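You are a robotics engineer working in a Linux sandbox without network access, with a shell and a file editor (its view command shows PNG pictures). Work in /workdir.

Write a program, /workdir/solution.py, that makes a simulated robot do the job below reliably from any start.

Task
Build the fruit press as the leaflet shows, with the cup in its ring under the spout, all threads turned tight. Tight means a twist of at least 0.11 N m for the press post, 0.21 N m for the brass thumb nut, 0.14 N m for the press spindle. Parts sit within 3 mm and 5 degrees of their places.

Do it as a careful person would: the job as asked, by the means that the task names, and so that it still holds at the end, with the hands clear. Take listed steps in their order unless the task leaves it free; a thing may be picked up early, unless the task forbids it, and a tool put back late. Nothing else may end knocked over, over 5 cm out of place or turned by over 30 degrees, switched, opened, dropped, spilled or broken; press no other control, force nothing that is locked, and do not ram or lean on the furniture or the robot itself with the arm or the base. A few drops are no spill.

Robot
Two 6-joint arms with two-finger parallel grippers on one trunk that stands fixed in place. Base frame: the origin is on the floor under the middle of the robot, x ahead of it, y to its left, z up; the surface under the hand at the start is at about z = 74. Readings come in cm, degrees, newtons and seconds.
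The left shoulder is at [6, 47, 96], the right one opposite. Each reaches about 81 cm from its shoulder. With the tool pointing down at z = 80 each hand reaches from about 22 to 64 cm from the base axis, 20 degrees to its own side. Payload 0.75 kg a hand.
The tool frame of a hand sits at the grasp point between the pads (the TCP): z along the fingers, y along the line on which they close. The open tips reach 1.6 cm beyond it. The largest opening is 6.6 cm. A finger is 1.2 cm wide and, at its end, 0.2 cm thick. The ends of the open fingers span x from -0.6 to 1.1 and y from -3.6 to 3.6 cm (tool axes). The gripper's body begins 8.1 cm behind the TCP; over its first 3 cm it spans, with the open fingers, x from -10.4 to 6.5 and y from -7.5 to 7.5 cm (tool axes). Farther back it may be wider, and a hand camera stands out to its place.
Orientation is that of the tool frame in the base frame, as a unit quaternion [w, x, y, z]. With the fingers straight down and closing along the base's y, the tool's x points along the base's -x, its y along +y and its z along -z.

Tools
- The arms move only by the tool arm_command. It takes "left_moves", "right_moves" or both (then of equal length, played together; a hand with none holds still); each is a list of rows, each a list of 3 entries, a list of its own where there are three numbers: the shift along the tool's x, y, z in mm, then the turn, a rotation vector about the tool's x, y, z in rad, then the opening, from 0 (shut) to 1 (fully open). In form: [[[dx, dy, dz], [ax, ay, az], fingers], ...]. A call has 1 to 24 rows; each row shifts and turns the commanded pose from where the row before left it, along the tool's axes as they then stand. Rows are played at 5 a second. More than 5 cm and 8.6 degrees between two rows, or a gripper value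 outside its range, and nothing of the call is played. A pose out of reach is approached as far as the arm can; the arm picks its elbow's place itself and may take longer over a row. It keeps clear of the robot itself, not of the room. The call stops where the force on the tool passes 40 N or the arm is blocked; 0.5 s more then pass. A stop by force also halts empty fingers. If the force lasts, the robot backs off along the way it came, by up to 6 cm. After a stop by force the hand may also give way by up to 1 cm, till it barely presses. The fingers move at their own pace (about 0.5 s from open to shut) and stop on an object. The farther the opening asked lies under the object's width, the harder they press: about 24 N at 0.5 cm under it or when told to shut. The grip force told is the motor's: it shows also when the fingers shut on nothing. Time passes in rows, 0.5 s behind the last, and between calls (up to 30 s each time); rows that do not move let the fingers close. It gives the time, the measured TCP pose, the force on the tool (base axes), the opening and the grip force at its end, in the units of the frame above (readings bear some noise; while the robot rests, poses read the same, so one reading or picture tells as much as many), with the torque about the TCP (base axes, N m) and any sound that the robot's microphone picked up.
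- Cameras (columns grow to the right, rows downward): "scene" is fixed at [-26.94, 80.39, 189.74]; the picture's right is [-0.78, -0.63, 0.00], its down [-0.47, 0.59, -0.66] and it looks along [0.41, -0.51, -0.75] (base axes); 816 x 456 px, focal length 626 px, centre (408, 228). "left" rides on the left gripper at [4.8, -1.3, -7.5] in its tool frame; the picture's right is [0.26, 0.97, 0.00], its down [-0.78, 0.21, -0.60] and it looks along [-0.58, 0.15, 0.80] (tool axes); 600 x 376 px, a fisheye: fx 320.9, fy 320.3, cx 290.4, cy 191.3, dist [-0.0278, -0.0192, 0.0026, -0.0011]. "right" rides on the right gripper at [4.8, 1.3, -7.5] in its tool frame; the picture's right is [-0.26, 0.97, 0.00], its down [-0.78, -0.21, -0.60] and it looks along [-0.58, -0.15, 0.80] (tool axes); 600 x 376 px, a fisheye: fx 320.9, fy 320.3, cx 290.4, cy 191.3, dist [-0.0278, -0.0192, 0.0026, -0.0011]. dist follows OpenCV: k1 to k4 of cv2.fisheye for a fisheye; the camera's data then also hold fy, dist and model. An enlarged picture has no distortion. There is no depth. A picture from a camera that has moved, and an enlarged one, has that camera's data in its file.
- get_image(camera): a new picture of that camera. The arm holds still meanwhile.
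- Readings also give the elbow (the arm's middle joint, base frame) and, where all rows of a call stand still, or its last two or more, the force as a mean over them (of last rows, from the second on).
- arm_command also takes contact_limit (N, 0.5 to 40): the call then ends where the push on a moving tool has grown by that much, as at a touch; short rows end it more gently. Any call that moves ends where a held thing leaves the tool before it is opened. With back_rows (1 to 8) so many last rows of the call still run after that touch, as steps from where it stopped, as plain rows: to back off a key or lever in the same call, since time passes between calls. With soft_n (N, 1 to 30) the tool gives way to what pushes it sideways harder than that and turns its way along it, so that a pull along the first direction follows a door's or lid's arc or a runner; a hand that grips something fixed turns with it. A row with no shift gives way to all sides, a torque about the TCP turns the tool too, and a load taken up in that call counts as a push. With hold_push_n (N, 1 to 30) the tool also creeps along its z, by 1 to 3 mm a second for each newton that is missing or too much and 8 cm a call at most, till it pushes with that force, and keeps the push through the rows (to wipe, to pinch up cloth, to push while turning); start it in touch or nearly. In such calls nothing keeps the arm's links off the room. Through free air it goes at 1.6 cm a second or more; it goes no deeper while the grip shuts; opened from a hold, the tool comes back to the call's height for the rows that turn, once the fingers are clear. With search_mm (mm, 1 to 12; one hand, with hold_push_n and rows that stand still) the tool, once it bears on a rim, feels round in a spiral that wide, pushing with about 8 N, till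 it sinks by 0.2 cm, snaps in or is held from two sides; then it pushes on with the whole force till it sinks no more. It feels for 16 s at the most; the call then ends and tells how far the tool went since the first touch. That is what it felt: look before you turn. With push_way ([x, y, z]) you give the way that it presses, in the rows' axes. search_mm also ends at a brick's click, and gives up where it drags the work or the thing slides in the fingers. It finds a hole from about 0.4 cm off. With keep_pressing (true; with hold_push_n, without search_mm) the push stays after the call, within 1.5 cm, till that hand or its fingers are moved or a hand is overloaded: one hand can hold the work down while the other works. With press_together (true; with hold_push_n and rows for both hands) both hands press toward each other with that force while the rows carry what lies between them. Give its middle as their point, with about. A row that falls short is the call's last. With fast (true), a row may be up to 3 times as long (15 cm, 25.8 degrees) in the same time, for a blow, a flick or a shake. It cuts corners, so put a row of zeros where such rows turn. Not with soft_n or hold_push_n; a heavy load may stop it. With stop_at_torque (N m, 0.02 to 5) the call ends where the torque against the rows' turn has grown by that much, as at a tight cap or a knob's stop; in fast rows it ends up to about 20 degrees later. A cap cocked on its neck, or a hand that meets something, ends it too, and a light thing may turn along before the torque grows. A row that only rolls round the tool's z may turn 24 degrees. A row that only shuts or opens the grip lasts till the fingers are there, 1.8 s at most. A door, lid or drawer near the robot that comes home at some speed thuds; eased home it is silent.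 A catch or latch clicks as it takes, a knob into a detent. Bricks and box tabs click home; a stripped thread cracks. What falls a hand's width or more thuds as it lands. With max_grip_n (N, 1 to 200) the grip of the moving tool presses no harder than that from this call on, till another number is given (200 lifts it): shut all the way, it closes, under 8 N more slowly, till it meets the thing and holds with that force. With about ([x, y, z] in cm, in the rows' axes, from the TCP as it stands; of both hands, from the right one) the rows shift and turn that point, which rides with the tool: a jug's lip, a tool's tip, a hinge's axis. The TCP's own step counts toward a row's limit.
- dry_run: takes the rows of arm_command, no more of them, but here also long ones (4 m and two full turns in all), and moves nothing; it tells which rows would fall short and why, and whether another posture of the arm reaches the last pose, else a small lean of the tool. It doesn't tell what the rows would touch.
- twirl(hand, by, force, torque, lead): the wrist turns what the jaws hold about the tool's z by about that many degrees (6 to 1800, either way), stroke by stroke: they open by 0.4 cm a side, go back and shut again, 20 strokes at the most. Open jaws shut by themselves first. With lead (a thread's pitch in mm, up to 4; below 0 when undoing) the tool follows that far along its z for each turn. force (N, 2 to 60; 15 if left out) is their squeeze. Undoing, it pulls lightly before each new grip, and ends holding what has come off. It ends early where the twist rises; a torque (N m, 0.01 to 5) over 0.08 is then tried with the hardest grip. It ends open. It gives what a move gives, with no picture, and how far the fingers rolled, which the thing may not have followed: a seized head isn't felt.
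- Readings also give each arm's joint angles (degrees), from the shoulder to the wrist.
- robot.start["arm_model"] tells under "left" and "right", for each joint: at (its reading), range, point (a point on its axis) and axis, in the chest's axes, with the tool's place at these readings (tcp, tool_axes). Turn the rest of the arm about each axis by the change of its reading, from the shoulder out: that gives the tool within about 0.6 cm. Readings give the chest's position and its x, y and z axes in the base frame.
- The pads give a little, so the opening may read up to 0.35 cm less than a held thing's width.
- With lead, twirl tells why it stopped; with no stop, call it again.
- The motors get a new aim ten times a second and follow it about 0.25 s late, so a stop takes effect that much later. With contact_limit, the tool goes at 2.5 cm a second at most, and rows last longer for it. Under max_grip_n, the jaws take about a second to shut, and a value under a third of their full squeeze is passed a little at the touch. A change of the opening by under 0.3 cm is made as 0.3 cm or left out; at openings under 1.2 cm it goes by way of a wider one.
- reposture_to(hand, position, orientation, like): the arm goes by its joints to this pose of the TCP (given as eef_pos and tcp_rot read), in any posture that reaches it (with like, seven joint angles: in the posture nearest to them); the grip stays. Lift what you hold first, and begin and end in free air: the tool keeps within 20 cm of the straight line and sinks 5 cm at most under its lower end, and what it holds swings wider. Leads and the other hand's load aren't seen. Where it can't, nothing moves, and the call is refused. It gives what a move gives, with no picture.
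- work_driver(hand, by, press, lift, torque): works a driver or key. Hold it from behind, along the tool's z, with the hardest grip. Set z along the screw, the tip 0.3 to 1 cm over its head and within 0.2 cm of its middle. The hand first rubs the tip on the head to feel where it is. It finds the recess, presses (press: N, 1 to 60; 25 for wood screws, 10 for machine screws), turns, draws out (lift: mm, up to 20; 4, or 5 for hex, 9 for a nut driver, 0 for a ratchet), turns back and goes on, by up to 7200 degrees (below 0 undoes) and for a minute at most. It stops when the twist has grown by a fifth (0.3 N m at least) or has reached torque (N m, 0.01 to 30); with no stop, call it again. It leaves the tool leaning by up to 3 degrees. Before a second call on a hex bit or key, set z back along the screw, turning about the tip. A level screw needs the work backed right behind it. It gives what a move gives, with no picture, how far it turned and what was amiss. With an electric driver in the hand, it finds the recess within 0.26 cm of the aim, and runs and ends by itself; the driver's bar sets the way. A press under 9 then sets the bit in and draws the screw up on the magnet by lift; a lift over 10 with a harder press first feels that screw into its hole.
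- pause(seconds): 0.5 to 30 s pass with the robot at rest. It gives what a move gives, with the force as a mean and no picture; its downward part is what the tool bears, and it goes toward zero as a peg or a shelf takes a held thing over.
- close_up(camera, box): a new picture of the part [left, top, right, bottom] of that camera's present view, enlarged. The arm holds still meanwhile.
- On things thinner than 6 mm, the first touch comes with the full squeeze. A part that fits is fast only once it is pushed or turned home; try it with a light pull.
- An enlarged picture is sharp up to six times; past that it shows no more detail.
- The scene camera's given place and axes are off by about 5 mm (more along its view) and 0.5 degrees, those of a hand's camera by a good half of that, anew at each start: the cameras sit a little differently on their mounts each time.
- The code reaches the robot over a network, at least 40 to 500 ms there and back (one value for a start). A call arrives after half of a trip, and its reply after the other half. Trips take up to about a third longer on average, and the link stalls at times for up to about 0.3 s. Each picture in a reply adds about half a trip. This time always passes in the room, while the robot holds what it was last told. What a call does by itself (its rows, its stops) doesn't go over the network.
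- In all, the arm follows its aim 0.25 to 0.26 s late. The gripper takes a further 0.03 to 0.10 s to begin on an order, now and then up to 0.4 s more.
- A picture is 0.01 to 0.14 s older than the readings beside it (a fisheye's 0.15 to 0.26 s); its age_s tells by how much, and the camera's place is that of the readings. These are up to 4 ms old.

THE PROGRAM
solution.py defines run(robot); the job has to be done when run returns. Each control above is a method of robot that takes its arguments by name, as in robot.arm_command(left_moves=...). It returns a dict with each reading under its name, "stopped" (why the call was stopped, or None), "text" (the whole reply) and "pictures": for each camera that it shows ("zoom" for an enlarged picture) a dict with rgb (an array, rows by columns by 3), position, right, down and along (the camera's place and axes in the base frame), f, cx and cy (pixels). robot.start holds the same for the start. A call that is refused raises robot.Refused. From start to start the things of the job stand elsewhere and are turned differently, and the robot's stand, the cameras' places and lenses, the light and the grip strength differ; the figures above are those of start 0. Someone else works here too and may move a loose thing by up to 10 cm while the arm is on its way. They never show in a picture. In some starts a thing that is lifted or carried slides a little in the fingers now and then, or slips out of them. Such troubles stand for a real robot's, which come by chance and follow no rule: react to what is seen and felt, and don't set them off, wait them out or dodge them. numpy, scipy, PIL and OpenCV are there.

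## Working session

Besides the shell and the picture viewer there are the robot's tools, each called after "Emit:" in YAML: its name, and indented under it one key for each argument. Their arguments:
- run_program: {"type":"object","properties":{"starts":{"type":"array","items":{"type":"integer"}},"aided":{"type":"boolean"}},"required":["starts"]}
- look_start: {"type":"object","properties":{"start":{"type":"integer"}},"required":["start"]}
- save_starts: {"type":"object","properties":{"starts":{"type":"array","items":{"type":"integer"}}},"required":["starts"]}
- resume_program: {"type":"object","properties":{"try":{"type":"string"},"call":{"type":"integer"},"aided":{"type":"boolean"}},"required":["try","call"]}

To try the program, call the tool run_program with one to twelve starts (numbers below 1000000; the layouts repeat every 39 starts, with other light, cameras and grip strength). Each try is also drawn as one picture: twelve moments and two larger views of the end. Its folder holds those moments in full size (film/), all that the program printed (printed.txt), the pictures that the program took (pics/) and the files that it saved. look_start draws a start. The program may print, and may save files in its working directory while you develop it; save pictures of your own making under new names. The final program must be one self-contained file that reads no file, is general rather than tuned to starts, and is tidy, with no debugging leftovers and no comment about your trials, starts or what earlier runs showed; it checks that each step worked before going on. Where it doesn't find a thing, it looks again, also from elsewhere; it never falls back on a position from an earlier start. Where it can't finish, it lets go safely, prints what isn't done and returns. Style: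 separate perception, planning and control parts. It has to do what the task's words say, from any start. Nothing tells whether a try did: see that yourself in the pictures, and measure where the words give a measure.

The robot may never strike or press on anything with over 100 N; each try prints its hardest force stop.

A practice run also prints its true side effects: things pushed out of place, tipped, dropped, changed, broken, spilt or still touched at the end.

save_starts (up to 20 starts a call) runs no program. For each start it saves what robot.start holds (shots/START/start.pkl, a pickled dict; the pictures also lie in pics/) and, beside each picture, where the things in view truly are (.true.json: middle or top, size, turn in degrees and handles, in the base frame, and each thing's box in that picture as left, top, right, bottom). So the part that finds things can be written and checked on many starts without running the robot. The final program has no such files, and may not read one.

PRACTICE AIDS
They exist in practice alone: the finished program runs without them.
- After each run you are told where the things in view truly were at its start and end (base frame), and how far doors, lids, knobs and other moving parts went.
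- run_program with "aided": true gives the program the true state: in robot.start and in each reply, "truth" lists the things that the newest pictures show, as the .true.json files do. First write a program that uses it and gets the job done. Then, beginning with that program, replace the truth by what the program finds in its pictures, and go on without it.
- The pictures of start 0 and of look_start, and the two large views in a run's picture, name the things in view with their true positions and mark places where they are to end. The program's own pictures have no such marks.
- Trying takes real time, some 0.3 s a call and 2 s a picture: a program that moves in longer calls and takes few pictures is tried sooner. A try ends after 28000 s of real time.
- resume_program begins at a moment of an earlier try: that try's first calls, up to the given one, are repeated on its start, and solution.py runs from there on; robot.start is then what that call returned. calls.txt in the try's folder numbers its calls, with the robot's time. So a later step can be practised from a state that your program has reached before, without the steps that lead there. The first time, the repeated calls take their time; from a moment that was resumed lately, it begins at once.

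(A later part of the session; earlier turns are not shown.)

```bash
cd /workdir; cat src/a_geometry.py src/b_robot.py src/c_parts.py
```

```text
"""Builds the fruit press of the leaflet with two soft, roughly calibrated arms.

Lengths are in cm and joint angles in degrees. A pose is a 4 x 4 matrix; a twist is a shift and a rotation vector.
"""
import functools
import itertools
import math
from collections import namedtuple

import cv2
import numpy as np

# ======================================================================================================================
# Geometry
# ======================================================================================================================

inv = np.linalg.inv
norm = np.linalg.norm
UP = np.array([0.0, 0.0, 1.0])


def pose(place=(0, 0, 0), axes=None):
    """A pose, or a stack of poses, from places and rotation matrices."""
    place, axes = np.asarray(place, float), np.eye(3) if axes is None else axes
    result = np.zeros(np.broadcast_shapes(place.shape[:-1], axes.shape[:-2]) + (4, 4))
    result[..., :3, :3], result[..., :3, 3], result[..., 3, 3] = axes, place, 1
    return result


def shift(x=0.0, y=0.0, z=0.0):
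    return pose(np.stack(np.broadcast_arrays(x, y, z), -1))


def turn(axis, degrees):
    """A turn, or a stack of turns, about the x, y or z axis."""
    angle = np.radians(degrees)
    i, j = {"x": (1, 2), "y": (2, 0), "z": (0, 1)}[axis]
    result = np.zeros(np.shape(angle) + (4, 4)) + np.eye(4)
    result[..., i, i] = result[..., j, j] = np.cos(angle)
    result[..., j, i] = np.sin(angle)
    result[..., i, j] = -result[..., j, i]
    return result


def standing(x, y, z, yaw=0.0):
    return shift(x, y, z) @ turn("z", yaw)


def from_twist(twist):
    return pose(twist[:3], cv2.Rodrigues(np.array(twist[3:], float))[0])


def to_twist(frame):
    axes = frame[..., :3, :3]
    sine = (axes[..., [2, 0, 1], [1, 2, 0]] - axes[..., [1, 2, 0], [2, 0, 1]]) / 2
    length = norm(sine, axis=-1, keepdims=True)
    angle = np.arctan2(length, (np.trace(axes, axis1=-2, axis2=-1)[..., None] - 1) / 2)
    return np.concatenate([frame[..., :3, 3], sine * angle / np.maximum(length, 1e-12)], -1)


def adjoint(frame):
    """The matrix that carries a small twist out of a frame into its parent."""
    axes = frame[:3, :3]
    return np.block([[axes, np.cross(frame[:3, 3], axes.T).T], [np.zeros((3, 3)), axes]])


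def spread(shifts, degrees):
    """The covariance of a twist, from its standard deviations along and about the axes."""
    return np.diag(np.r_[np.ones(3) * shifts, np.radians(np.ones(3) * degrees)] ** 2)


def spread_about(frame, pivot, shifts, degrees):
    """The covariance of a frame's twist when it may shift along the axes of a pivot and turn about them."""
    carry = adjoint(inv(frame) @ pivot)
    return carry @ spread(shifts, degrees) @ carry.T


def moved(frame, points):
    return np.asarray(points, float) @ np.swapaxes(frame[..., :3, :3], -1, -2) + (
        frame[..., None, :3, 3] if np.ndim(points) > 1 else frame[..., :3, 3])


def quaternion_of(frame):
    vector = cv2.Rodrigues(frame[:3, :3].copy())[0].ravel()
    return [math.cos(norm(vector) / 2), *(vector / norm(vector) * math.sin(norm(vector) / 2)).tolist()]


def grid(*ranges):
    """All combinations of some values, one flat array for each."""
    return [values.ravel() for values in np.meshgrid(*ranges, indexing="ij")]


def squared_up(axes):
    left, _, right = np.linalg.svd(axes)
    return left @ right


def yaw_of(frame):
    return math.degrees(math.atan2(frame[1, 0], frame[0, 0]))


def lean_of(frame):
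    return math.degrees(math.acos(min(1.0, frame[2, 2])))


def wrapped(degrees, period=360):
    return (degrees + period / 2) % period - period / 2


def gap_between(first, second):
    """How far two poses are apart, in cm and in degrees."""
    twist = to_twist(inv(first) @ second)
    return norm(twist[..., :3], axis=-1), np.degrees(norm(twist[..., 3:], axis=-1))


def between(first, second, shares):
    twist = to_twist(inv(first) @ second)
    return np.array([first @ from_twist(twist * share) for share in shares])


class Solids:
    """A set of blocks and tubes. An item is (pose of the middle, half sizes, bore); a block's bore is below zero."""

    def __init__(self, items):
        self.inward = inv(np.array([item[0] for item in items]).reshape(-1, 4, 4))
        self.half = np.array([item[1] for item in items], float).reshape(-1, 1, 3)
        self.bore = np.array([item[2] for item in items], float).reshape(-1, 1)

    def _distances(self, points, chosen):
        local, half, bore = moved(self.inward[chosen], points), self.half[chosen], self.bore[chosen]
        over = np.abs(local) - half
        radius = np.hypot(local[..., 0], local[..., 1])
        wall = np.maximum(radius - half[..., 0], np.where(bore > 0, bore - radius, -np.inf))
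        x, y, z = np.where(bore < 0, over[..., 0], wall), np.where(bore < 0, over[..., 1], wall.clip(None, 0)), over[..., 2]
        outside = np.sqrt(x.clip(0) ** 2 + y.clip(0) ** 2 + z.clip(0) ** 2)
        return outside + np.maximum(np.maximum(x, z), np.where(bore < 0, y, x)).clip(None, 0)

    def clearance(self, centres, radii, enough):
        """For each set of balls, their least distance to the solids, up to the distance that is enough."""
        result = np.full(len(centres), float(enough))
        middles = centres.mean(1)
        extent = (norm(centres - middles[:, None], axis=2) + radii).max(1)
        near = self._distances(middles, slice(None)) < extent + enough
        for k in np.flatnonzero(near.any(1)):
            sets = np.flatnonzero(near[k])
            distances = self._distances(centres[sets].reshape(-1, 3), [k]).reshape(len(sets), -1)
            result[sets] = np.minimum(result[sets], (distances - radii).min(1))
        return result

    def hide(self, eye, points, skin=0.03):
        """Which points cannot be seen from the eye."""
        start = moved(self.inward, [eye])
        ray = moved(self.inward, points) - start + 1e-9
        half = self.half - skin
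        ends = (-half - start) / ray, (half - start) / ray
        enter, leave = np.minimum(*ends).max(2).clip(0), np.maximum(*ends).min(2).clip(None, 1)
        square = (ray[..., :2] ** 2).sum(2)
        nearest = -(ray[..., :2] * start[..., :2]).sum(2) / square
        miss = ((start[..., :2] + nearest[..., None] * ray[..., :2]) ** 2).sum(2)
        outer = np.where(self.bore < 0, np.inf, np.sqrt((half[..., 0] ** 2 - miss).clip(0) / square))
        inner = np.where(self.bore > 0, np.sqrt(((self.bore + skin) ** 2 - miss).clip(0) / square), 0)
        enter, leave = np.maximum(enter, nearest - outer), np.minimum(leave, nearest + outer)
        return ((enter < np.minimum(leave, nearest - inner)) | (np.maximum(enter, nearest + inner) < leave)).any(0)


def block(x, y, z, frame=np.eye(4)):
    """A solid block over three ranges."""
    ranges = np.sort(np.array([x, y, z], float))
    return frame @ pose(ranges.mean(1)), np.ptp(ranges, axis=1) / 2, -1.0


def tube(radius, z, bore=0.0, frame=np.eye(4)):
    return frame @ shift(z=np.mean(z)), np.array([radius, radius, np.ptp(z) / 2]), bore


def corners_of(item):
    middle, half, bore = item
    around = np.sqrt(2 if bore < 0 else 1.17) * np.exp(1j * np.pi / 4 * np.arange(1, 9, 2 if bore < 0 else 1))
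    return moved(middle, [half * [at.real, at.imag, z] for at in around for z in (-1, 1)])


def placed(frame, items):
    return [(frame @ middle, half, bore) for middle, half, bore in items]


# ======================================================================================================================
# The robot's build
# ======================================================================================================================

SIDES = {"left": 1, "right": -1}
UPPER_ARM, ELBOW_BEND, FOREARM, HAND_LENGTH = 30.594, 11.31, 30.0, 19.97
JOINT_RANGE = np.array([[-170, -98, 24, -169, 6, -169], [170, 70, 172, 169, 123, 169]], float)
FULL_OPENING, FINGER_TIP, PAD_MIDDLE = 6.6, 1.6, 0.3


class Chain:
    """The build of one arm. Its joints, its camera and its stand may be off their drawing by a little."""

    def __init__(self, hand, mount):
        self.hand, self.side, self.stated_mount = hand, SIDES[hand], mount
        self.adjust(np.zeros(18))

    def adjust(self, errors):
        self.offsets, self.mount = errors[:6], self.stated_mount @ from_twist(errors[6:12])
        self.stand = shift(6.0, 47.0 * self.side, 96.0) @ from_twist(errors[12:])
        return self

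    def frames(self, joints):
        """The poses of elbow, wrist and tool for joint readings, which may be stacked."""
        side, q = self.side, np.moveaxis(joints + self.offsets, -1, 0)
        elbow = self.stand @ turn("z", -side * q[0]) @ turn("y", q[1] + ELBOW_BEND) @ shift(z=UPPER_ARM)
        wrist = elbow @ turn("y", q[2] - ELBOW_BEND) @ shift(z=FOREARM)
        return elbow, wrist, wrist @ turn("z", -side * q[3]) @ turn("y", q[4]) @ standing(0, 0, HAND_LENGTH, -side * q[5])

    def tool(self, joints):
        return self.frames(joints)[2]

    def camera(self, joints):
        return self.tool(joints) @ self.mount

    def joints_for(self, tool):
        """Joint readings for tool poses, elbow up and wrist bent down; NaN where the arm is too short."""
        side, tool = self.side, inv(self.stand) @ tool
        x, y, z = np.moveaxis(tool[..., :3, 3] - HAND_LENGTH * tool[..., :3, 2], -1, 0)
        cosine = (x * x + y * y + z * z - UPPER_ARM ** 2 - FOREARM ** 2) / (2 * UPPER_ARM * FOREARM)
        bend = np.arccos(np.where(np.abs(cosine) <= 1, cosine, np.nan))
        rise = np.arctan2(np.hypot(x, y), z) - np.arctan2(FOREARM * np.sin(bend), UPPER_ARM + FOREARM * np.cos(bend))
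        swing = np.arctan2(y, x)
        rest = turn("y", -np.degrees(rise + bend)) @ turn("z", -np.degrees(swing)) @ tool
        joints = [-side * swing, rise, bend, -side * np.arctan2(rest[..., 1, 2], rest[..., 0, 2]),
                  np.arccos(rest[..., 2, 2].clip(-1, 1)), -side * np.arctan2(rest[..., 2, 1], -rest[..., 2, 0])]
        return np.degrees(np.stack(joints, -1)) + [0, -ELBOW_BEND, ELBOW_BEND, 0, 0, 0] - self.offsets

    def jacobian(self, joints):
        """The tool's twist, in its own axes, for a degree of each joint."""
        return to_twist(inv(self.tool(joints)) @ self.tool(joints + 0.01 * np.eye(6))).T / 0.01

    def bearing_to(self, place):
        return math.degrees(math.atan2(*(place[:2] - self.stand[:2, 3])[::-1]))

    def solids(self, joints, opening):
        elbow, wrist, tool = self.frames(joints)
        return [tube(5.0, (-UPPER_ARM, 3), frame=elbow), tube(3.6, (-FOREARM, 3), frame=wrist),
                *placed(tool, hand_solids(opening))]


DRAWN = {hand: Chain(hand, np.eye(4)) for hand in SIDES}


def joint_room(joints):
    """How many degrees the joint that is nearest to an end of its range has left."""
    return np.nan_to_num(np.minimum(joints - JOINT_RANGE[0], JOINT_RANGE[1] - joints), nan=-99).min(-1)


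def pointing(place, bearing=0.0, tilt=0.0, roll=0.0):
    """A tool pose: fingers down, swung out by tilt toward the bearing, then rolled about themselves."""
    return pose(place) @ turn("z", bearing) @ turn("y", 180 - np.asarray(tilt)) @ turn("z", roll)


def pinching(place, bearing, tilt, depth):
    """A tool pose like pointing, with the place between the pads at some depth from their tips."""
    return pointing(place, bearing, tilt) @ shift(-PAD_MIDDLE, 0, np.subtract(depth, FINGER_TIP))


def finger_section(z):
    """A finger's range across (x) and outward from half the opening (y) at a place along it."""
    along = [-7.5, -5.6, -4.4, FINGER_TIP]
    return [np.interp(z, along, ends) for ends in
            ([-1.9, -2.5, -2.6, -0.25], [1.9, 2.6, 2.6, 0.85], [0.6, 0.6, 0.5, 0.0], [2.5, 2.5, 2.45, 0.2])]


def finger_corners(opening, sign, stations):
    sections = [(z, finger_section(z)) for z in stations]
    return np.array([(x, sign * (opening / 2 + y), z) for z, ends in sections for x in ends[:2] for y in ends[2:]])


def finger_balls(opening):
    """Balls (x, y, z, radius) that fill both fingers."""
    balls = []
    for z in (1.5, 1.1, 0.5, -0.2, -1.1, -2.2, -3.4, -4.7, -6.3):
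        left, right, inner, outer = finger_section(z)
        radius = (outer - inner) / 2 + 0.02
        balls += [(x, sign * (opening + inner + outer) / 2, z, radius)
                  for x in np.linspace(left + 0.8 * radius, right - 0.8 * radius, 3) for sign in (1, -1)]
    return np.array(balls)


def body_balls(hand):
    """Balls that fill the gripper's rail, its camera, the bracket opposite and the wrist."""
    rail = [(x, y, -8.8, 1.55) for x in (-0.8, 0.8) for y in np.linspace(-6.4, 6.4, 8)]
    camera = [(5.4, -1.3 * SIDES[hand], -8.4, 1.3), (3.2, -1.3 * SIDES[hand], -8.8, 0.8)]
    bracket = [(-8.4, -0.9, -11.6, 2.3), (-8.4, 0.9, -11.6, 2.3), (-5.0, 0, -12.3, 1.6), (-2.8, 0, -9.8, 1.5)]
    return np.array(rail + camera + bracket + [(-0.8, 0, -11.8, 3.0), (0, 0, -15, 3.7), (0, 0, -19.5, 3.6)])


def hand_solids(opening, wider=0.0):
    """Solids round a hand, in its tool's frame, whose fingers may open wider."""
    solids = [tube(3.8, (-HAND_LENGTH - 2, -9)), block((-10.4, -2), (-2.3, 2.3), (-13.7, -9.3)),
              block((-2.0, 2.0), (-7.6, 7.6), (-10, -7.3)), block((2, 6.5), (-2.4, 2.4), (-9.5, -7.2))]
    for near, far in itertools.pairwise((FINGER_TIP, 0.8, -0.2, -1.5, -3, -7.3)):
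        left, right, _, outer = finger_section(max(far, -4.4))
        solids += [block((left, right), (sign * opening / 2, sign * ((opening + wider) / 2 + outer)), (far, near))
                   for sign in (1, -1)]
    return solids


# ======================================================================================================================
# The parts, each in a frame at the middle of its underside
# ======================================================================================================================

TABLE, WALL_TOP = 74.0, 115.5


def rectangle(x, y):
    return np.array([(x[0], y[0]), (x[1], y[0]), (x[1], y[1]), (x[0], y[1])], float)


def polygon(apothem, count):
    angles = np.arange(count) * 2 * np.pi / count
    return np.c_[np.cos(angles), np.sin(angles)] * apothem / np.cos(np.pi / count)


def both(half):
    return -half, half


def balls_in(solids):
    """Balls that roughly fill some solids."""
    balls = []
    for middle, half, bore in solids:
        if bore > 0 or (bore == 0 and half[0] > 1.5 * half[2]):
            radius = max(0.45, min(half[2], (half[0] - bore) / 2))
            rim = half[0] - min(radius, (half[0] - bore) / 2)
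            spots = [(*at, z) for at in polygon(rim, 14) * np.cos(np.pi / 14) for z in {*both(max(0, half[2] - radius))}]
        else:
            radius = half.min()
            spots = itertools.product(*(np.linspace(*both(h - radius), math.ceil(min(12, h / radius - 0.1))) for h in half))
        balls += [(*moved(middle, spot), radius) for spot in spots]
    return np.array(balls).reshape(-1, 4)


Grip = namedtuple("Grip", "tool width cost")
ALL_TILTS, TOP_TILTS = np.arange(-130, 131, 10), np.r_[-60:0:10, 0:66:5]
< truncated lines 344-375 >
... self._add(np.c_[radius * cos, radius * sin, 0 * cos + z], np.c_[-sin, cos, 0 * cos], sign, key, frame)

    def box(self, x, y, z, key=False, frame=np.eye(4)):
        self.solids.append(block(x, y, z, frame))
        self.loop(rectangle(x, y), z[0], frame=frame)
        self.loop(rectangle(x, y), z[1], key=key, frame=frame)
        for corner in rectangle(x, y):
            self.line((*corner, z[0]), (*corner, z[1]), frame=frame)

    def side(self, radius, z, bore=0.0, frame=np.eye(4), sign=0):
        self.solids.append(tube(radius, z, bore, frame))
        self.rounds.append((frame, radius, np.linspace(*z, max(2, round(np.ptp(z) / self.spacing)) + 2)[1:-1], sign))

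    def rod(self, radius, z, bore=0.0, key=False, frame=np.eye(4)):
        self.side(radius, z, bore, frame)
        self.circle(radius, z[0], frame=frame)
        self.circle(radius, z[1], key=key, frame=frame)
        if bore:
            self.circle(bore, z[1], key=key, frame=frame)

    def paint(self, colour, corners, z):
        self.spots += [(colour, np.array([*corner, z])) for corner in corners]

    def grip(self, width, place, bearings, tilts, depth, cost=0.0):
        """Grips across a width at a place, as far as the hand keeps clear of the rest of the part."""
        tools = pinching(place, *grid(bearings, tilts), depth)
        balls = np.vstack([finger_balls(width + 0.6), body_balls("left"), body_balls("right")])
        rooms = [Solids(self.solids).clearance(moved(tools @ shift(z=-back), balls[:, :3]), balls[:, 3], 1) for back in (0, 1, 3)]
        self.grips += [Grip(tool, width, cost) for tool in tools[np.min(rooms, 0) > 0.18]]

    def joined(self, others):
        """This shape together with others, each given with its pose."""
        whole = Shape(self.spacing, self.period)
        for shape, frame in [(self, np.eye(4)), *others]:
            rows = np.c_[moved(frame, shape.edges[:, :3]), shape.edges[:, 3:6] @ frame[:3, :3].T, shape.edges[:, 6:]]
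            whole.edges = np.vstack([whole.edges, rows])
            whole.rounds += [(frame @ inner, *rest) for inner, *rest in shape.rounds]
            whole.spots += [(colour, moved(frame, point)) for colour, point in shape.spots]
            whole.solids += placed(frame, shape.solids)
        return whole

    def corners(self):
        return np.vstack([corners_of(solid) for solid in self.solids])

    def keys(self):
        """Points and directions of the key edges; where none are named, of the level ones that show from above."""
        if self.edges[:, 7].any():
            return self.edges[self.edges[:, 7] > 0]
        points, ways, _ = self.outline(300 * UP)
        return np.c_[points, ways][(np.abs(ways[:, 2]) < 0.4) & ~Solids(self.solids).hide(300 * UP, points)]

    @property
    def middle(self):
        return (self.corners.min(0) + self.corners.max(0)) / 2

    def outline(self, eye):
        """Points, directions and signs of all edges, with those that the round sides show to this eye."""
        rows = [self.edges[:, :7]]
        for frame, radius, heights, sign in self.rounds:
            x, y, _ = moved(inv(frame), eye)
            for side in (1, -1) if math.hypot(x, y) > radius else ():
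                angle = math.atan2(y, x) + side * math.acos(radius / math.hypot(x, y))
                points = np.c_[np.tile([radius * math.cos(angle), radius * math.sin(angle)], (len(heights), 1)), heights]
                rows.append(np.c_[moved(frame, points), np.tile([*(side * frame[:3, 2]), sign], (len(heights), 1))])
        rows = np.vstack(rows)
        return rows[:, :3], rows[:, 3:6], rows[:, 6]


BOARD_TOP, TRAY_FLOOR, LUG_TOP, SLOT_TOP, STUD_TOP = 1.2, 5.68, 6.98, 7.49, 8.1
SLOT_RADIUS, STUD_SPAN, RING_PLACE = 5.9, 10.8, -12.2
SLOT_BEARINGS = (54, 18, -18, -54, -90), (-126, -162, 162, 126, 90)
STAVE_HALF, STAVE_LENGTH = (0.5, 1.45), 9.8
POST_SHOULDER, POST_LENGTH, YOKE_HEIGHT, BUSH_TOP, BAR_HEIGHT = 11.2, 13.8, 1.55, 2.0, 8.07


def base_shape():
    shape = Shape(0.7)
    shape.circle(8.79, 6.99, key=True, span=165)
    shape.circle(8.38, 6.99, -1, span=165)
    shape.circle(8.78, 4.98, span=165)
    shape.loop(polygon(6.84, 10), SLOT_TOP, 1, key=True)
    shape.loop(polygon(5.05, 10), SLOT_TOP, -1, key=True)
    shape.loop(polygon(5.05, 10), TRAY_FLOOR, 1)
    for bearing in sum(SLOT_BEARINGS, ()):
        shape.loop(rectangle((5.364, 6.433), both(1.495)), SLOT_TOP, -1, frame=turn("z", bearing))
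        shape.solids.append(block((5.05, 6.84), both(1.9), (TRAY_FLOOR, SLOT_TOP), turn("z", bearing)))
    shape.loop(rectangle((-15.87, 9.89), both(13.4)), BOARD_TOP - 0.03, key=True)
    shape.circle(2.99, BOARD_TOP, -1, key=True, frame=shift(RING_PLACE))
    shape.circle(3.3, BOARD_TOP, 1, frame=shift(RING_PLACE))
    for side in (1, -1):
        for x in both(1.43):
            shape.line((x, side * 8.8, 6.85), (x, side * 12.32, 6.85), key=True)
            shape.line((x, side * 8.8, 5.17), (x, side * 12.32, 5.17))
        shape.line((-1.43, side * 12.32, 6.85), (1.43, side * 12.32, 6.85), key=True)
        shape.solids.append(block(both(1.43), (side * 8.4, side * 12.32), (5.17, 6.85)))
        shape.side(0.36, (LUG_TOP, STUD_TOP), frame=shift(y=side * STUD_SPAN))
        shape.circle(0.3, STUD_TOP, frame=shift(y=side * STUD_SPAN))
        for y in (1.33, 0.97):
            shape.line((-8.8, side * y, 6.65), (-11.2, side * y, 6.65))
        for x in (-14.45, 8.46):
            shape.circle(0.41, BOARD_TOP + 0.1, frame=shift(x, side * 11.97))
        shape.paint("red", [(0, side * 9.5), (-10, side * 0.6)], LUG_TOP)
        shape.paint("wood", [(-14, side * 9), (-9, side * 11), (-14, side * 5), (7, side * 11)], BOARD_TOP)
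    shape.solids += [tube(8.79, (5.0, 6.99), 8.38), tube(8.79, (5.0, TRAY_FLOOR)), tube(6.5, (BOARD_TOP, 5.0)),
                     block((-11.2, -8.6), both(1.33), (5.0, 6.65)), block((-15.87, 9.89), both(13.4), (0, BOARD_TOP - 0.03))]
    shape.paint("red", [*polygon(3, 8), *polygon(1.2, 4)], TRAY_FLOOR + 0.8)
    return shape


def stave_shape():
    shape, (x, y) = Shape(0.6, 180, weight=0.25), STAVE_HALF
    shape.solids.append(block(both(x), both(y), (0.1, STAVE_LENGTH - 0.1)))
    for z in (0.15, STAVE_LENGTH - 0.15):
        shape.loop(rectangle(both(x), both(y)), z)
    shape.loop(rectangle(both(x - 0.15), both(y - 0.15)), STAVE_LENGTH, key=True)
    for corner in rectangle(both(x), both(y)):
        shape.line((*corner, 0.15), (*corner, STAVE_LENGTH - 0.15))
    shape.paint("wood", [(0, 0)], STAVE_LENGTH)
    for aside in (-0.5, 0, 0.5):
        shape.grip(2 * x, (0, aside, STAVE_LENGTH - 1.1), [90], TOP_TILTS, 0.8, abs(aside) / 2)
    shape.grip(2 * y, (0, 0, STAVE_LENGTH - 1.0), [0], TOP_TILTS, 0.7, 0.5)
    shape.grip(2 * y, (0, 0, STAVE_LENGTH - 0.45), [0], TOP_TILTS, 0.3, 1.0)
    shape.grip(2 * y, (0, 0, STAVE_LENGTH - 3.0), [0], ALL_TILTS, 0.3, 1.5)
    shape.grip(2 * x, (0, 0, STAVE_LENGTH - 3.0), [90], ALL_TILTS, 0.8, 1.0)
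    upside_down = shift(z=STAVE_LENGTH) @ turn("x", 180)
    shape.symmetries = np.concatenate([shape.symmetries, upside_down @ shape.symmetries])
    return shape


def stave_rack_shape():
    shape = Shape(0.7, 180)
    shape.box(both(10.76), both(5.3), (0, 2.58), key=True)
    shape.paint("wood", [(x, y) for x in (-10, -6.3, -2.1, 2.1, 6.3, 10) for y in (-4.5, 0, 4.5)], 2.58)
    return shape


def ram_shape():
    shape = Shape(0.5, 0, weight=0.6)
    shape.rod(4.88, (0, 1.3), key=True)
    shape.side(1.39, (1.3, 10.6))
    shape.circle(1.39, 1.3)
    shape.side(1.5, (10.6, 11.2))
    shape.circle(1.5, 10.6)
    shape.circle(1.42, 11.2, key=True)
    shape.paint("wood", polygon(3.6, 8), 1.3)
    shape.paint("plain", polygon(0.4, 3), 11.2)
    shape.grip(2.9, (0, 0, 10.3), [0], TOP_TILTS, 0.8)
    shape.grip(2.8, (0, 0, 6.5), [0], ALL_TILTS, 0.7, 0.5)
    return shape


def cup_shape():
    shape = Shape(0.4, 0, weight=0.4)
    shape.side(2.68, (0, 3.1), 2.5)
    shape.circle(2.68, 0.05)
    shape.rod(2.78, (3.11, 3.4), 2.5, key=True)
    shape.solids.append(tube(2.68, (0, 0.2)))
    shape.paint("plain", polygon(1.5, 6), 3.4)
    shape.grip(5.45, (0, 0, 2.5), [0], TOP_TILTS, 0.6)
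    return shape


def hoop_shape():
    shape = Shape(0.6, 180, weight=0.6)
    shape.side(7.09, (0, 1.6), 6.75)
    shape.solids.append(tube(7.09, (1.3, 1.6), 5.56))
    shape.circle(7.09, 0)
    shape.circle(7.09, 1.6, key=True)
    shape.circle(5.56, 1.6, key=True)
    for side in (1, -1):
        shape.box(both(1.15), sorted((side * 7.0, side * 8.8)), (0.35, 1.55), key=True)
        shape.paint("dark", [(x, side * y) for x in both(0.5) for y in (7.6, 8.3)], 1.6)
    shape.paint("dark", polygon(6.1, 12), 1.6)
    shape.paint("light", [*polygon(3, 4), *polygon(9, 6)], 1.6)
    for bearing in range(-72, 73, 36):
        shape.grip(1.53, moved(turn("z", bearing), (6.32, 0, 1.0)), [bearing + 90], TOP_TILTS, 0.5)
    return shape


def yoke_shape():
    shape = Shape(0.6, 180, weight=1.2)
    shape.box(both(12.4), both(1.5), (0, YOKE_HEIGHT), key=True)
    shape.rod(1.4, (YOKE_HEIGHT, BUSH_TOP), 0.75, key=True)
    for side in (1, -1):
        shape.circle(0.44, YOKE_HEIGHT, -1, frame=shift(side * STUD_SPAN))
        shape.paint("red", [(side * x, y) for x in (3, 6, 9, 11.8) for y in both(0.8)], YOKE_HEIGHT)
    for x in (-4.5, -2.5, 0, 2.5, 4.5):
        shape.grip(3.0, (x, 0, 0.9), [0], TOP_TILTS, 0.5, abs(x) / 2.5)
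    shape.leans = [shift(z=1.05) @ turn("x", lean) @ shift(z=-0.9) for lean in both(10)]
    return shape


def post_rack_shape():
    shape = Shape(0.6, 180)
    shape.box(both(12.9), both(2.8), (0, 2.8), key=True)
    shape.paint("wood", [(x, y) for x in (-12.1, -8.3, -2.5, 2.5, 8.3, 12.1) for y in both(1.9)], 2.8)
    return shape


def post_shape():
    shape = Shape(0.5, 0, weight=0.9)
    shape.rod(0.9, (0, POST_SHOULDER))
    shape.side(0.38, (POST_SHOULDER, POST_LENGTH - 0.1))
    shape.circle(0.3, POST_LENGTH)
    shape.grip(1.8, (0, 0, 10.3), [0], ALL_TILTS, 0.6)
    shape.grip(1.8, (0, 0, 6.0), [0], ALL_TILTS, 0.6, 0.3)
    return shape


def nut_shape():
    shape = Shape(0.35, 0, weight=0.3)
    shape.rod(0.92, (0, 0.4))
    shape.side(1.5, (0.45, 1.45), 0.44)
    shape.circle(1.41, 1.5, key=True)
    shape.circle(0.44, 1.5, key=True)
    shape.paint("wood", polygon(0.8, 3), 1.5)
    shape.grip(3.0, (0, 0, 1.05), [0], TOP_TILTS, 0.5)
    return shape


def spindle_shape(shine=0):
    """With shine, the metal is taken to be brighter than the shade that surrounds it on the bench."""
    shape = Shape(0.4, 180, weight=0.8)
    shape.side(0.68, (0.15, 6.9), sign=shine)
    shape.circle(0.48, 0)
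    shape.side(1.29, (6.95, 9.05), sign=-shine)
    for z in (6.9, 9.1):
        shape.circle(1.17, z)
    for side in (1, -1):
        shape.side(0.49, (1.3, 4.13), frame=shift(z=BAR_HEIGHT) @ turn("y", side * 90), sign=shine)
        shape.circle(0.42, 4.17, frame=shift(z=BAR_HEIGHT) @ turn("y", side * 90))
    for z in (7.5, 8.5):
        shape.paint("dark", [(x, 0) for x in both(0.6)], z)
    if shine:
        shape.paint("metal", [(x, 0) for x in (*both(2.4), *both(3.4))], BAR_HEIGHT)
        shape.spots += [("metal", z * UP) for z in (1, 2.5, 4, 5.5)]
        return shape
    shape.grip(2.6, (0, 0, BAR_HEIGHT + 0.15), np.arange(-30, 31, 15), TOP_TILTS, 1.1)
    for z, cost in ((5.4, 0.7), (4.0, 1.2)):
        shape.grip(1.4, (0, 0, z), np.arange(0, 180, 15), ALL_TILTS, 0.45, cost)
    shape.lying, shape.rests = spindle_shape(shine=1), [shift(-5, 0, 0.65) @ turn("y", 85) @ turn("z", 90)]
    return shape


def leaflet_shape():
    shape, lean = Shape(1.5), turn("y", 30)
    shape.solids += [block((0, 0.3), both(21), (0, 29.7), lean), block((6, 17), both(21), (0, 10))]
    for z in (0, 29.7):
        shape.line((0, -21, z), (0, 21, z), key=True, frame=lean)
    for y in both(21):
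        shape.line((0, y, 0), (0, y, 29.7), frame=lean)
    for z in (0.8, 28.9):
        shape.spots += [("paper", moved(lean, (0, y, z))) for y in (-20.3, -15, -10, -5, 0, 20.3)]
    shape.spots += [("paper", moved(lean, (0, y, 15))) for y in both(20.4)]
    return shape


def room_solids(press):
    """The bench, the robot's own platform and the low walls that stand to the left of the press and behind it."""
    x, y = press[:2, 3]
    return [block((x - 21.6, 200), both(200), (0, TABLE)), block((-30, 17.4), both(63), (0, 83.6)),
            block((-100, 200), (y + 65.5, y + 78), (0, WALL_TOP)), block((x + 53, x + 66), both(200), (0, WALL_TOP))]


BASE, STAVE, STAVE_RACK, RAM, CUP = base_shape(), stave_shape(), stave_rack_shape(), ram_shape(), cup_shape()
HOOP, YOKE, POST_RACK, POST, NUT = hoop_shape(), yoke_shape(), post_rack_shape(), post_shape(), nut_shape()
SPINDLE, LEAFLET = spindle_shape(), leaflet_shape()
SPINDLE_SEAT = shift(z=0.5)
STAVE_SEATS = [shift(4.2 * i, 2.8 * j, 0.8) for j in (1, -1) for i in range(-2, 3)]
POST_SEATS = [shift(10.5 * side, 0, 2.8) for side in (1, -1)]
NUT_SEATS = [shift(5.6 * side, 0, 2.8) for side in (1, -1)]

# How a round part is held for turning, and a thread: turns from its first to its end, cm a turn, N m when tight.
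Hold = namedtuple("Hold", "width height depth")
Thread = namedtuple("Thread", "hold turns pitch twist")
POST_THREAD, NUT_THREAD = Thread(Hold(1.8, 10.3, 0.8), 4, 0.125, 0.11), Thread(Hold(3.0, 1.05, 0.5), 6.5, 0.125, 0.21)
SPINDLE_THREAD = Thread(Hold(2.6, BAR_HEIGHT, 0.6), 10, 0.3, 0.14)

# Where a part is to go in the press: the poses at which it may be let go and their costs, the height at which it
# first meets the press, the shift from there to where it hovers, and by how much it may miss the mouth.
Target = namedtuple("Target", "name seats costs mouth hover play thread", defaults=[UP, 0.1, None])
STAVE_TOP, YOKE_LEVEL = TRAY_FLOOR + STAVE_LENGTH, LUG_TOP + POST_SHOULDER
POST_TOP = LUG_TOP + POST_LENGTH


def stave_target(bearing):
    seat = turn("z", bearing) @ shift(SLOT_RADIUS, 0, TRAY_FLOOR)
    return Target(f"stave at {bearing} degrees", [seat, shift(z=1.15) @ seat], [0, 0.5], SLOT_TOP, play=0.12)


def post_target(hand):
    return Target(f"{hand} post", [shift(0, SIDES[hand] * STUD_SPAN, LUG_TOP + 0.5)], [0], STUD_TOP, thread=POST_THREAD)


def nut_target(hand):
    seat = shift(0, SIDES[hand] * STUD_SPAN, YOKE_LEVEL + YOKE_HEIGHT + 0.8)
    return Target(f"{hand} nut", [seat], [0], POST_TOP, thread=NUT_THREAD)


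HOOP_TARGET = Target("hoop", [shift(z=STAVE_TOP - 1.35)], [0], STAVE_TOP, play=0.13)
RAM_TARGET = Target("ram", [shift(z=TRAY_FLOOR)], [0], SLOT_TOP, 9.8 * UP, 0.13)
YOKE_TARGET = Target("yoke", [standing(0, 0, YOKE_LEVEL, 90)], [0], POST_TOP)
SPINDLE_TARGET = Target("spindle", standing(0, 0, YOKE_LEVEL + BUSH_TOP - 0.3, np.arange(0, 180, 15)), [0] * 12,
                        YOKE_LEVEL + BUSH_TOP, thread=SPINDLE_THREAD)
CUP_TARGET = Target("cup", [shift(RING_PLACE, 0, BOARD_TOP)], [0], BOARD_TOP, np.array([-3.0, 0, 1.0]), 0.13)
```

```bash
cd /workdir; sed -n 30,72p src/c_parts.py; cat src/d_vision.py
```

```text
            radius = half.min()
            spots = itertools.product(*(np.linspace(*both(h - radius), math.ceil(min(12, h / radius - 0.1))) for h in half))
        balls += [(*moved(middle, spot), radius) for spot in spots]
    return np.array(balls).reshape(-1, 4)


Grip = namedtuple("Grip", "tool width cost")
ALL_TILTS, TOP_TILTS = np.arange(-130, 131, 10), np.r_[-60:0:10, 0:66:5]


class Shape:
    """What a part is like: points on its edges, round sides, spots of colour, the solids that fill it and its grips.

    An edge's sign tells that it is brighter on its left (1) or right (-1); a key edge is level and easy to see."""

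    def __init__(self, spacing, period=360, weight=0.0):
        self.spacing, self.period, self.weight = spacing, period, weight
        self.edges, self.rounds, self.spots, self.solids, self.grips = np.zeros((0, 8)), [], [], [], []
        self.symmetries, self.leans = turn("z", np.arange(0, 360, period or 10)), []
        self.lying, self.rests = self, []

    def _add(self, points, ways, sign, key, frame):
        rows = np.c_[moved(frame, points), ways @ frame[:3, :3].T, np.tile([sign, key], (len(points), 1))]
        self.edges = np.vstack([self.edges, rows])

    def line(self, start, end, sign=0, key=False, frame=np.eye(4)):
        way = np.subtract(end, start)
        count = max(3, round(norm(way) / self.spacing))
        shares = (np.arange(count)[:, None] + 1) / (count + 1)
        self._add(start + way * shares, np.tile(way / norm(way), (count, 1)), sign, key, frame)

    def loop(self, corners, z, sign=0, key=False, frame=np.eye(4)):
        for start, end in zip(corners, np.roll(corners, -1, 0)):
            self.line((*start, z), (*end, z), sign, key, frame)

    def circle(self, radius, z, sign=0, key=False, frame=np.eye(4), span=180):
        count = max(10, round(radius * np.radians(2 * span) / self.spacing))
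        angles = np.radians(span) * ((2 * np.arange(count) + 1) / count - 1)
        cos, sin = np.cos(angles), np.sin(angles)
        self._add(np.c_[radius * cos, radius * sin, 0 * cos + z], np.c_[-sin, cos, 0 * cos], sign, key, frame)

    def box(self, x, y, z, key=False, frame=np.eye(4)):
        self.solids.append(block(x, y, z, frame))
# ======================================================================================================================
# Perception: from pictures to poses
# ======================================================================================================================

Fit = namedtuple("Fit", "pose information support seen")


class Picture:
    """A pinhole picture, the pose of its camera, and what is known to stand in the way."""

    def __init__(self, data):
        self.rgb = data["rgb"]
        self.stated = pose(data["position"], squared_up(np.stack([data["right"], data["down"], data["along"]], 1)))
        self.camera = self.stated
        self.focal, self.centre = data["f"], np.array([data["cx"], data["cy"]]) - 0.5
        self.size = np.array(self.rgb.shape[1::-1])
        self.covered = np.zeros(self.rgb.shape[:2], np.uint8)
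        self.hiders = []
        self.light = cv2.GaussianBlur((self.rgb / np.float32(128)) ** np.float32(2.2), (0, 0), 0.8)

    def pixels(self, points):
        """Where points that are given in the camera's frame lie in the picture."""
        return points[..., :2] / points[..., 2:].clip(0.3) * self.focal + self.centre

    def cover(self, corners, margin):
        """Marks the hull of some points, given in the camera's frame, as hiding what lies behind it."""
        hull = cv2.convexHull(self.pixels(corners).clip(-2e4, 2e4).astype(np.int32))
        cv2.fillConvexPoly(self.covered, hull, 1)
        cv2.polylines(self.covered, [hull], True, 1, 2 * max(1, round(margin)))

    def shows(self, frame, points, solids=()):
        """Which points of a part with this pose and these solids can be seen."""
        local = moved(inv(self.camera) @ frame, points)
        pixels = self.pixels(local)
        shown = (local[:, 2] > 1) & (pixels > 4).all(1) & (pixels < self.size - 5).all(1)
        shown[shown] = self.covered[pixels[shown, 1].astype(int), pixels[shown, 0].astype(int)] == 0
        obstacles = placed(frame, solids) + self.hiders
        if obstacles and shown.any():
            shown[shown] = ~Solids(obstacles).hide(self.camera[:3, 3], moved(frame, points[shown]))
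        return shown

    def colours(self):
        """How well each pixel passes for each colour that the parts have, from 0 to 255."""
        rgb = cv2.GaussianBlur(self.rgb, (0, 0), 1.0).astype(np.float32) + 4
        ratios = np.log(rgb[..., :2] / rgb[..., 1:])
        grey = (np.abs(ratios).max(2) < 0.2) & (rgb[..., 1] > 70) & (self.covered == 0)
        bench = np.median(rgb[grey], 0) if grey.sum() > 500 else np.full(3, 130.0)
        red, green, blue = np.moveaxis(np.log(rgb / bench), 2, 0)

        def above(value, low, high):
            return ((value - low) / (high - low)).clip(0, 1).astype(np.float32)

        warm, reddish = above(red - blue, 0.2, 0.4), above(red - 3 * green + 2 * blue, -0.2, 0.1)
        bright = above(np.maximum(red, green), -0.65, -0.4)
        shares = {"red": warm * reddish, "wood": warm * (1 - reddish), "plain": 1 - warm, "light": bright,
                  "metal": (1 - warm) * above(cv2.dilate(green, np.ones((3, 3))), -0.45, -0.05),
                  "dark": (1 - warm) * (1 - bright), "paper": above(red - blue, 0.04, 0.1) * above(blue, -0.6, -0.4)}
        return {name: (255 * share).astype(np.uint8) for name, share in shares.items()}

    def profiles(self, pixels, normals, signs, steps):
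        """Along the normal of each pixel: how steeply the light changes, and the contrast where that peaks."""
        profile = 0
        for aside in (-1.5, 0, 1.5):
            at = (pixels + aside * normals[:, ::-1] * [1, -1])[:, None] + normals[:, None] * steps[:, None]
            profile = profile + cv2.remap(self.light, at.astype(np.float32), None, cv2.INTER_LINEAR,
                                          borderMode=cv2.BORDER_REPLICATE) / 3
        slope = np.gradient(profile, steps[1] - steps[0], axis=1)
        strength = np.where(signs[:, None] * slope[..., 0] < 0, 0, norm(slope, axis=2))
        peak = np.zeros(strength.shape, bool)
        peak[:, 1:-1] = (strength[:, 1:-1] >= strength[:, 2:]) & (strength[:, 1:-1] >= strength[:, :-2])
        return strength, peak * strength / np.sqrt(profile.mean(2) + 0.02) * 64

    def edges_across(self, pixels, normals, signs, reach):
        """For each pixel the offset along its normal to the likeliest edge within reach, and that edge's contrast."""
        steps = np.arange(-reach - 0.5, reach + 0.51, 0.5)
        strength, contrast = self.profiles(pixels, normals, signs, steps)
        best = (np.sqrt(contrast) * np.exp(-0.8 * (steps / reach) ** 2)).argmax(1).clip(1, len(steps) - 2)
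        before, at, after = (strength[np.arange(len(pixels)), best + k] for k in (-1, 0, 1))
        offsets = steps[best] + (0.25 * (before - after) / np.minimum(before - 2 * at + after, -1e-6)).clip(-0.5, 0.5)
        return offsets, contrast[np.arange(len(pixels)), best]


def sureness(contrast):
    return ((contrast - 2) / 6).clip(0, 1)


def projected(pictures, shape, frame):
    """The visible edges of a posed shape: for each picture their pixels, normals and signs, and for all of them
    how they move along their normals with a twist of the shape."""
    outlines, rates = [], [np.zeros((0, 6))]
    for picture in pictures:
        view = inv(picture.camera) @ frame
        points, ways, signs = shape.outline(inv(view)[:3, 3])
        shown = picture.shows(frame, points, shape.solids)
        if shown.any():
            points, local = points[shown], moved(view, points[shown])
            pixels = picture.pixels(local)
            along = picture.pixels(local + 0.01 * ways[shown] @ view[:3, :3].T) - pixels
            normals = along[:, ::-1] * [1, -1] / (norm(along, axis=1, keepdims=True) + 1e-12)
            pull = np.c_[normals, -(normals * local[:, :2]).sum(1) / local[:, 2]] * picture.focal / local[:, 2:] @ view[:3, :3]
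            outlines.append((picture, pixels, normals, signs[shown]))
            rates.append(np.c_[pull, np.cross(points, pull)])
    return outlines, np.vstack(rates)


def likely_twists(pictures, shape, guess, doubt, count):
    """Draws twists of a guessed pose from their covariance and breeds those that put most edges on the pictures'."""
    outlines, rates = projected(pictures, shape, guess)
    if len(rates) < 8:
        return [np.zeros(6)]
    scatter = math.sqrt(np.einsum("ni,ij,nj->n", rates, doubt, rates).mean())
    reach, random = int(min(150, 4 * scatter + 6)), np.random.default_rng(0)
    merit = np.vstack([np.sqrt(sureness(picture.profiles(*outline, np.arange(-reach, reach + 1.0))[1]))
                       for picture, *outline in outlines]).astype(np.float32)
    chosen = random.permutation(len(rates))[:220]
    rates, merit = rates[chosen], merit[chosen]
    prior, metric = inv(doubt), rates.T @ rates / len(rates)
    twists = np.vstack([np.zeros(6), 1.3 * random.multivariate_normal(np.zeros(6), doubt, 3000)])
    for blur in np.geomspace(max(2.0, scatter / 3.5), 1.5, 4):
        soft = np.max([np.roll(merit, k, 1) * (1 - (k / (1.8 * blur)) ** 2) for k in range(-int(1.8 * blur), int(1.8 * blur) + 1)], 0)
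        soft -= 0.7 * soft.mean(1, keepdims=True)
        columns = (twists @ rates.T + reach + 0.5).astype(int).clip(0, 2 * reach)
        scores = soft[np.arange(len(rates)), columns].mean(1) - np.einsum("ni,ij,nj->n", twists, prior, twists) / 250
        best = twists[np.argsort(-scores)[:60]]
        steps = random.multivariate_normal(np.zeros(6), inv(4 * prior + 10 * metric / blur ** 2), (24, len(best)))
        twists = np.vstack([best, *(best + steps)])
    distinct = [best[0]]
    for twist in best:
        if len(distinct) < count and all((twist - other) @ metric @ (twist - other) > 6 for other in distinct):
            distinct.append(twist)
    return distinct


def refine(pictures, shape, guess, prior, frame):
    """Moves a shape from a pose that is nearly right till its edges lie on the pictures'."""
    for reach in (6, 4.5, 3.5, 2.5, 2):
        outlines, rates = projected(pictures, shape, frame)
        if not outlines:
            return Fit(frame, np.zeros((6, 6)), 0.0, 0)
        offsets, contrast = np.hstack([picture.edges_across(*outline, reach) for picture, *outline in outlines])
        twist, known = np.zeros(6), to_twist(inv(guess) @ frame)
        for width in (0.7, 0.45, 0.3):
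            trust = sureness(contrast) / (1 + ((offsets - rates @ twist) / (width * reach)) ** 2) ** 2 / (0.45 * reach) ** 2
            information = rates.T @ (rates * trust[:, None])
            twist = np.linalg.solve(information + prior, rates.T @ (trust * offsets) - prior @ known)
        frame = frame @ from_twist(twist)
    agreeing = np.sqrt(sureness(contrast)) * np.exp(-0.5 * ((offsets - rates @ twist) / 0.8) ** 2)
    return Fit(frame, information, agreeing.mean(), len(offsets))


def fit_shape(pictures, shape, guess, doubt):
    """The pose in which a shape agrees best with some pictures, given a guess and the covariance of its twist."""
    prior = inv(doubt)

    def merit(fit):
        twist = to_twist(inv(guess) @ fit.pose)
        return fit.support - twist @ prior @ twist / 250

    fits = []
    for twist in likely_twists(pictures, shape, guess, doubt, 3):
        if not fits or max(fit.support for fit in fits) < 0.8:
            fits.append(refine(pictures, shape, guess, prior, guess @ from_twist(twist)))
    return max(fits, key=merit)


def colour_support(picture, shape, frame):
    """The share of a posed shape's visible spots that have their colour, for the colour that does worst."""
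    points, shares = np.array([point for _, point in shape.spots]), {}
    pixels = picture.pixels(moved(inv(picture.camera) @ frame, points)).round().astype(int)
    for (colour, _), (x, y), shown in zip(shape.spots, pixels, picture.shows(frame, points)):
        if shown:
            shares.setdefault(colour, []).append(picture.colours[colour][y, x] / 255)
    return min(map(np.mean, shares.values()), default=0.0)


def likely_places(picture, shape, area, yaws=None, level=TABLE, cell=0.3, count=4):
    """Poses at which an upright shape may stand in the area (middle, half sizes), judged by key edges and colours.

    The picture is laid flat at each height that matters, so that moving the shape only shifts its pattern."""
    keys = shape.keys[np.linspace(0, len(shape.keys) - 1, min(len(shape.keys), 110)).astype(int)]
    spots = np.array([point for _, point in shape.spots])
    border = int(norm(np.vstack([keys[:, :2], spots[:, :2]]), axis=1).max() / cell) + 2
    middle, half = np.asarray(area[0][:2]), (np.ones(2) * area[1] / cell).astype(int)
    x, y = np.meshgrid(*(middle[i] + cell * np.arange(-half[i] - border, half[i] + border + 1) for i in (0, 1)))
    soft = cv2.GaussianBlur(picture.rgb, (0, 0), max(0.5, 0.45 * cell * picture.focal / norm(picture.camera[:3, 3] - [*middle, level])))
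    layers = {}

    def layer(z):
        if z not in layers:
            at = picture.pixels(moved(inv(picture.camera), np.stack([x, y, 0 * x + level + z], -1))).astype(np.float32)
            hidden = cv2.dilate(cv2.remap(picture.covered, at, None, cv2.INTER_NEAREST, borderValue=1), np.ones((3, 3)))
            flat = cv2.remap(soft, at, None, cv2.INTER_LINEAR).astype(np.float32)
            slopes = cv2.Sobel(flat, -1, 1, 0) / 8, cv2.Sobel(flat, -1, 0, 1) / 8
            across = [np.abs(slopes[1] * math.cos(a) - slopes[0] * math.sin(a)).max(2) for a in np.arange(8) * np.pi / 8]
            maps = {k: cv2.GaussianBlur((across[k] - across[k - 4]) / (across[k] + across[k - 4] + 4), (0, 0), 0.6)
                    for k in range(8)}
            maps.update({name: cv2.remap(picture.colours[name], at, None, cv2.INTER_LINEAR) / np.float32(255) - 0.7
                         for name in {name for name, _ in shape.spots}})
            layers[z] = {name: np.where(hidden, np.float32(0), values) for name, values in maps.items()}
        return layers[z]

    yaws = (np.arange(0, shape.period, 4.0) if shape.period else [0.0]) if yaws is None else yaws
    scores = np.zeros((len(yaws), 2 * half[1] + 1, 2 * half[0] + 1), np.float32)
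    for score, yaw in zip(scores, yaws):
        ways = np.round((np.degrees(np.arctan2(keys[:, 4], keys[:, 3])) + yaw) / 22.5).astype(int) % 8
        for points, names in ((keys[:, :3], ways), (spots, [name for name, _ in shape.spots])):
            total = np.zeros_like(score)
            for (u, v), z, name in zip(np.round(moved(turn("z", yaw), points)[:, :2] / cell).astype(int) + border,
                                       np.round(points[:, 2] * 2) / 2, names):
                total += layer(z)[name][v:v + score.shape[0], u:u + score.shape[1]]
            score += total / len(points)
    best, turned, places = scores.max(0), scores.argmax(0), []
    for _ in range(count):
        v, u = np.unravel_index(best.argmax(), best.shape)
        if best[v, u] > 0:
            places.append((best[v, u], standing(*(middle + cell * ([u, v] - half)), level, yaws[turned[v, u]])))
        cv2.circle(best, (int(u), int(v)), int(1.5 / cell), -1.0, -1)
    return places


def fisheye_slopes(lens, pixels):
    """The directions, as slopes against the camera's axis, in which pixels of a hand's camera look."""
    plain = (pixels - [lens["cx"], lens["cy"]]) / [lens["f"], lens["fy"]]
    bent = angle = norm(plain, axis=-1, keepdims=True) + 1e-9
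    for _ in range(6):
        angle = bent / np.polyval([*lens["dist"][::-1], 1], angle ** 2)
    return plain / bent * np.tan(angle)


class Zoom:
    """Chooses the box of a hand's camera whose enlargement, the square round its corners, holds a given field."""

    def __init__(self, lens):
        height, width = lens["rgb"].shape[:2]
        columns = [span for span in itertools.combinations(range(0, width + 1, 20), 2) if span[1] - span[0] >= 80]
        rows = [span for span in itertools.combinations(range(0, height + 1, 25), 2) if span[1] - span[0] >= 50]
        self.boxes = np.array([(left, top, right, bottom) for left, right in columns for top, bottom in rows])
        slopes = fisheye_slopes(lens, self.boxes[:, [[0, 1], [2, 1], [0, 3], [2, 3]]])
        self.middles, self.halves = (slopes.min(1) + slopes.max(1)) / 2, np.ptp(slopes, axis=1).max(1) / 2

    def box_for(self, points, margin):
        slopes = (points[:, :2] / points[:, 2:].clip(0.3)).clip(-2, 2)
        needed = np.maximum(self.middles - slopes.min(0), slopes.max(0) - self.middles).max(1) + margin
        return self.boxes[(self.halves + 8 * (needed - self.halves).clip(0)).argmin()].tolist()


Sighting = namedtuple("Sighting", "hand joints press whitening")


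class Calibration:
    """Where the press stands, and by how much both arms are off their drawing.

    All of it is solved together from the poses in which the hands' cameras have seen the press."""

    DOUBT = np.r_[12, 12, 0.03, 2, np.tile([1.2, 0.6, 0.6, 3.5, 2, 3.5, 0.3, 0.3, 0.6, 0.005, 0.005, 0.005,
                                            0.25, 0.3, 0.2, 0.005, 0.005, 0.002], 2)]
    OWN = {"left": slice(4, 22), "right": slice(22, 40)}
    SLACK = spread(0.05, 0.1)

    def __init__(self, mounts):
        self.chains, self.sightings = {hand: Chain(hand, mount) for hand, mount in mounts.items()}, []
        self.expected = np.r_[48, 5, TABLE, np.zeros(37)]
        self.values, self.covariance = self.expected.copy(), np.diag(self.DOUBT ** 2)

    @property
    def press(self):
        return standing(*self.values[:4])

    def expect(self, place, within):
        self.values[:2] = self.expected[:2] = place
        self.covariance[[0, 1], [0, 1]] = within ** 2

    def _misses(self, hand, joints, seen):
        """How far off the press is expected from where a camera sees it, and how that changes with each value."""
        chain, own = Chain(hand, self.chains[hand].stated_mount), self.OWN[hand]

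        def miss(values):
            return to_twist(inv(chain.adjust(values[own]).camera(joints) @ seen) @ standing(*values[:4]))

        at, steps = miss(self.values), np.diag(1e-4 * self.DOUBT)
        rates = np.zeros(at.shape + self.values.shape)
        for k in np.r_[0:4, own]:
            rates[..., k] = (miss(self.values + steps[k]) - at) / steps[k, k]
        return at, rates

    def doubt(self, hand, joints):
        """The covariance of the press's pose, as a hand's camera will see it at these joint readings."""
        seen = inv(self.chains[hand].camera(joints)) @ self.press
        rates, carry = self._misses(hand, joints, seen)[1], adjoint(inv(seen))
        return rates @ self.covariance @ rates.T + carry @ self.SLACK @ carry.T

    def add(self, hand, joints, seen, information):
        """Takes in a sighting, in place of those from much the same posture."""
        carry = adjoint(inv(seen))
        noise = inv(information / 4 + inv(spread(10, 30))) + carry @ self.SLACK @ carry.T
        self.sightings = [s for s in self.sightings if s.hand != hand or np.abs(s.joints - joints).max() > 3]
        self.sightings.append(Sighting(hand, joints, seen, np.linalg.cholesky(inv(noise)).T))
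        groups = [(hand, *(np.array([s[k] for s in self.sightings if s.hand == hand]) for k in (1, 2, 3)))
                  for hand in sorted({s.hand for s in self.sightings})]
        for softness in (np.inf, 8.0, 4.0):
            misses = [(whitening, *self._misses(hand, joints, seen)) for hand, joints, seen, whitening in groups]
            at = np.vstack([np.einsum("nij,nj->ni", whitening, miss) for whitening, miss, _ in misses])
            rates = np.vstack([whitening @ rates for whitening, _, rates in misses])
            trust = 1 / (1 + (at ** 2).sum(1) / softness ** 2)
            self.covariance = inv(np.einsum("n,nij,nik->jk", trust, rates, rates) + np.diag(self.DOUBT ** -2.0))
            self.values = self.values - self.covariance @ (np.einsum("n,nij,ni->j", trust, rates, at)
                                                           + (self.values - self.expected) / self.DOUBT ** 2)
        for hand, chain in self.chains.items():
            chain.adjust(self.values[self.OWN[hand]])
```

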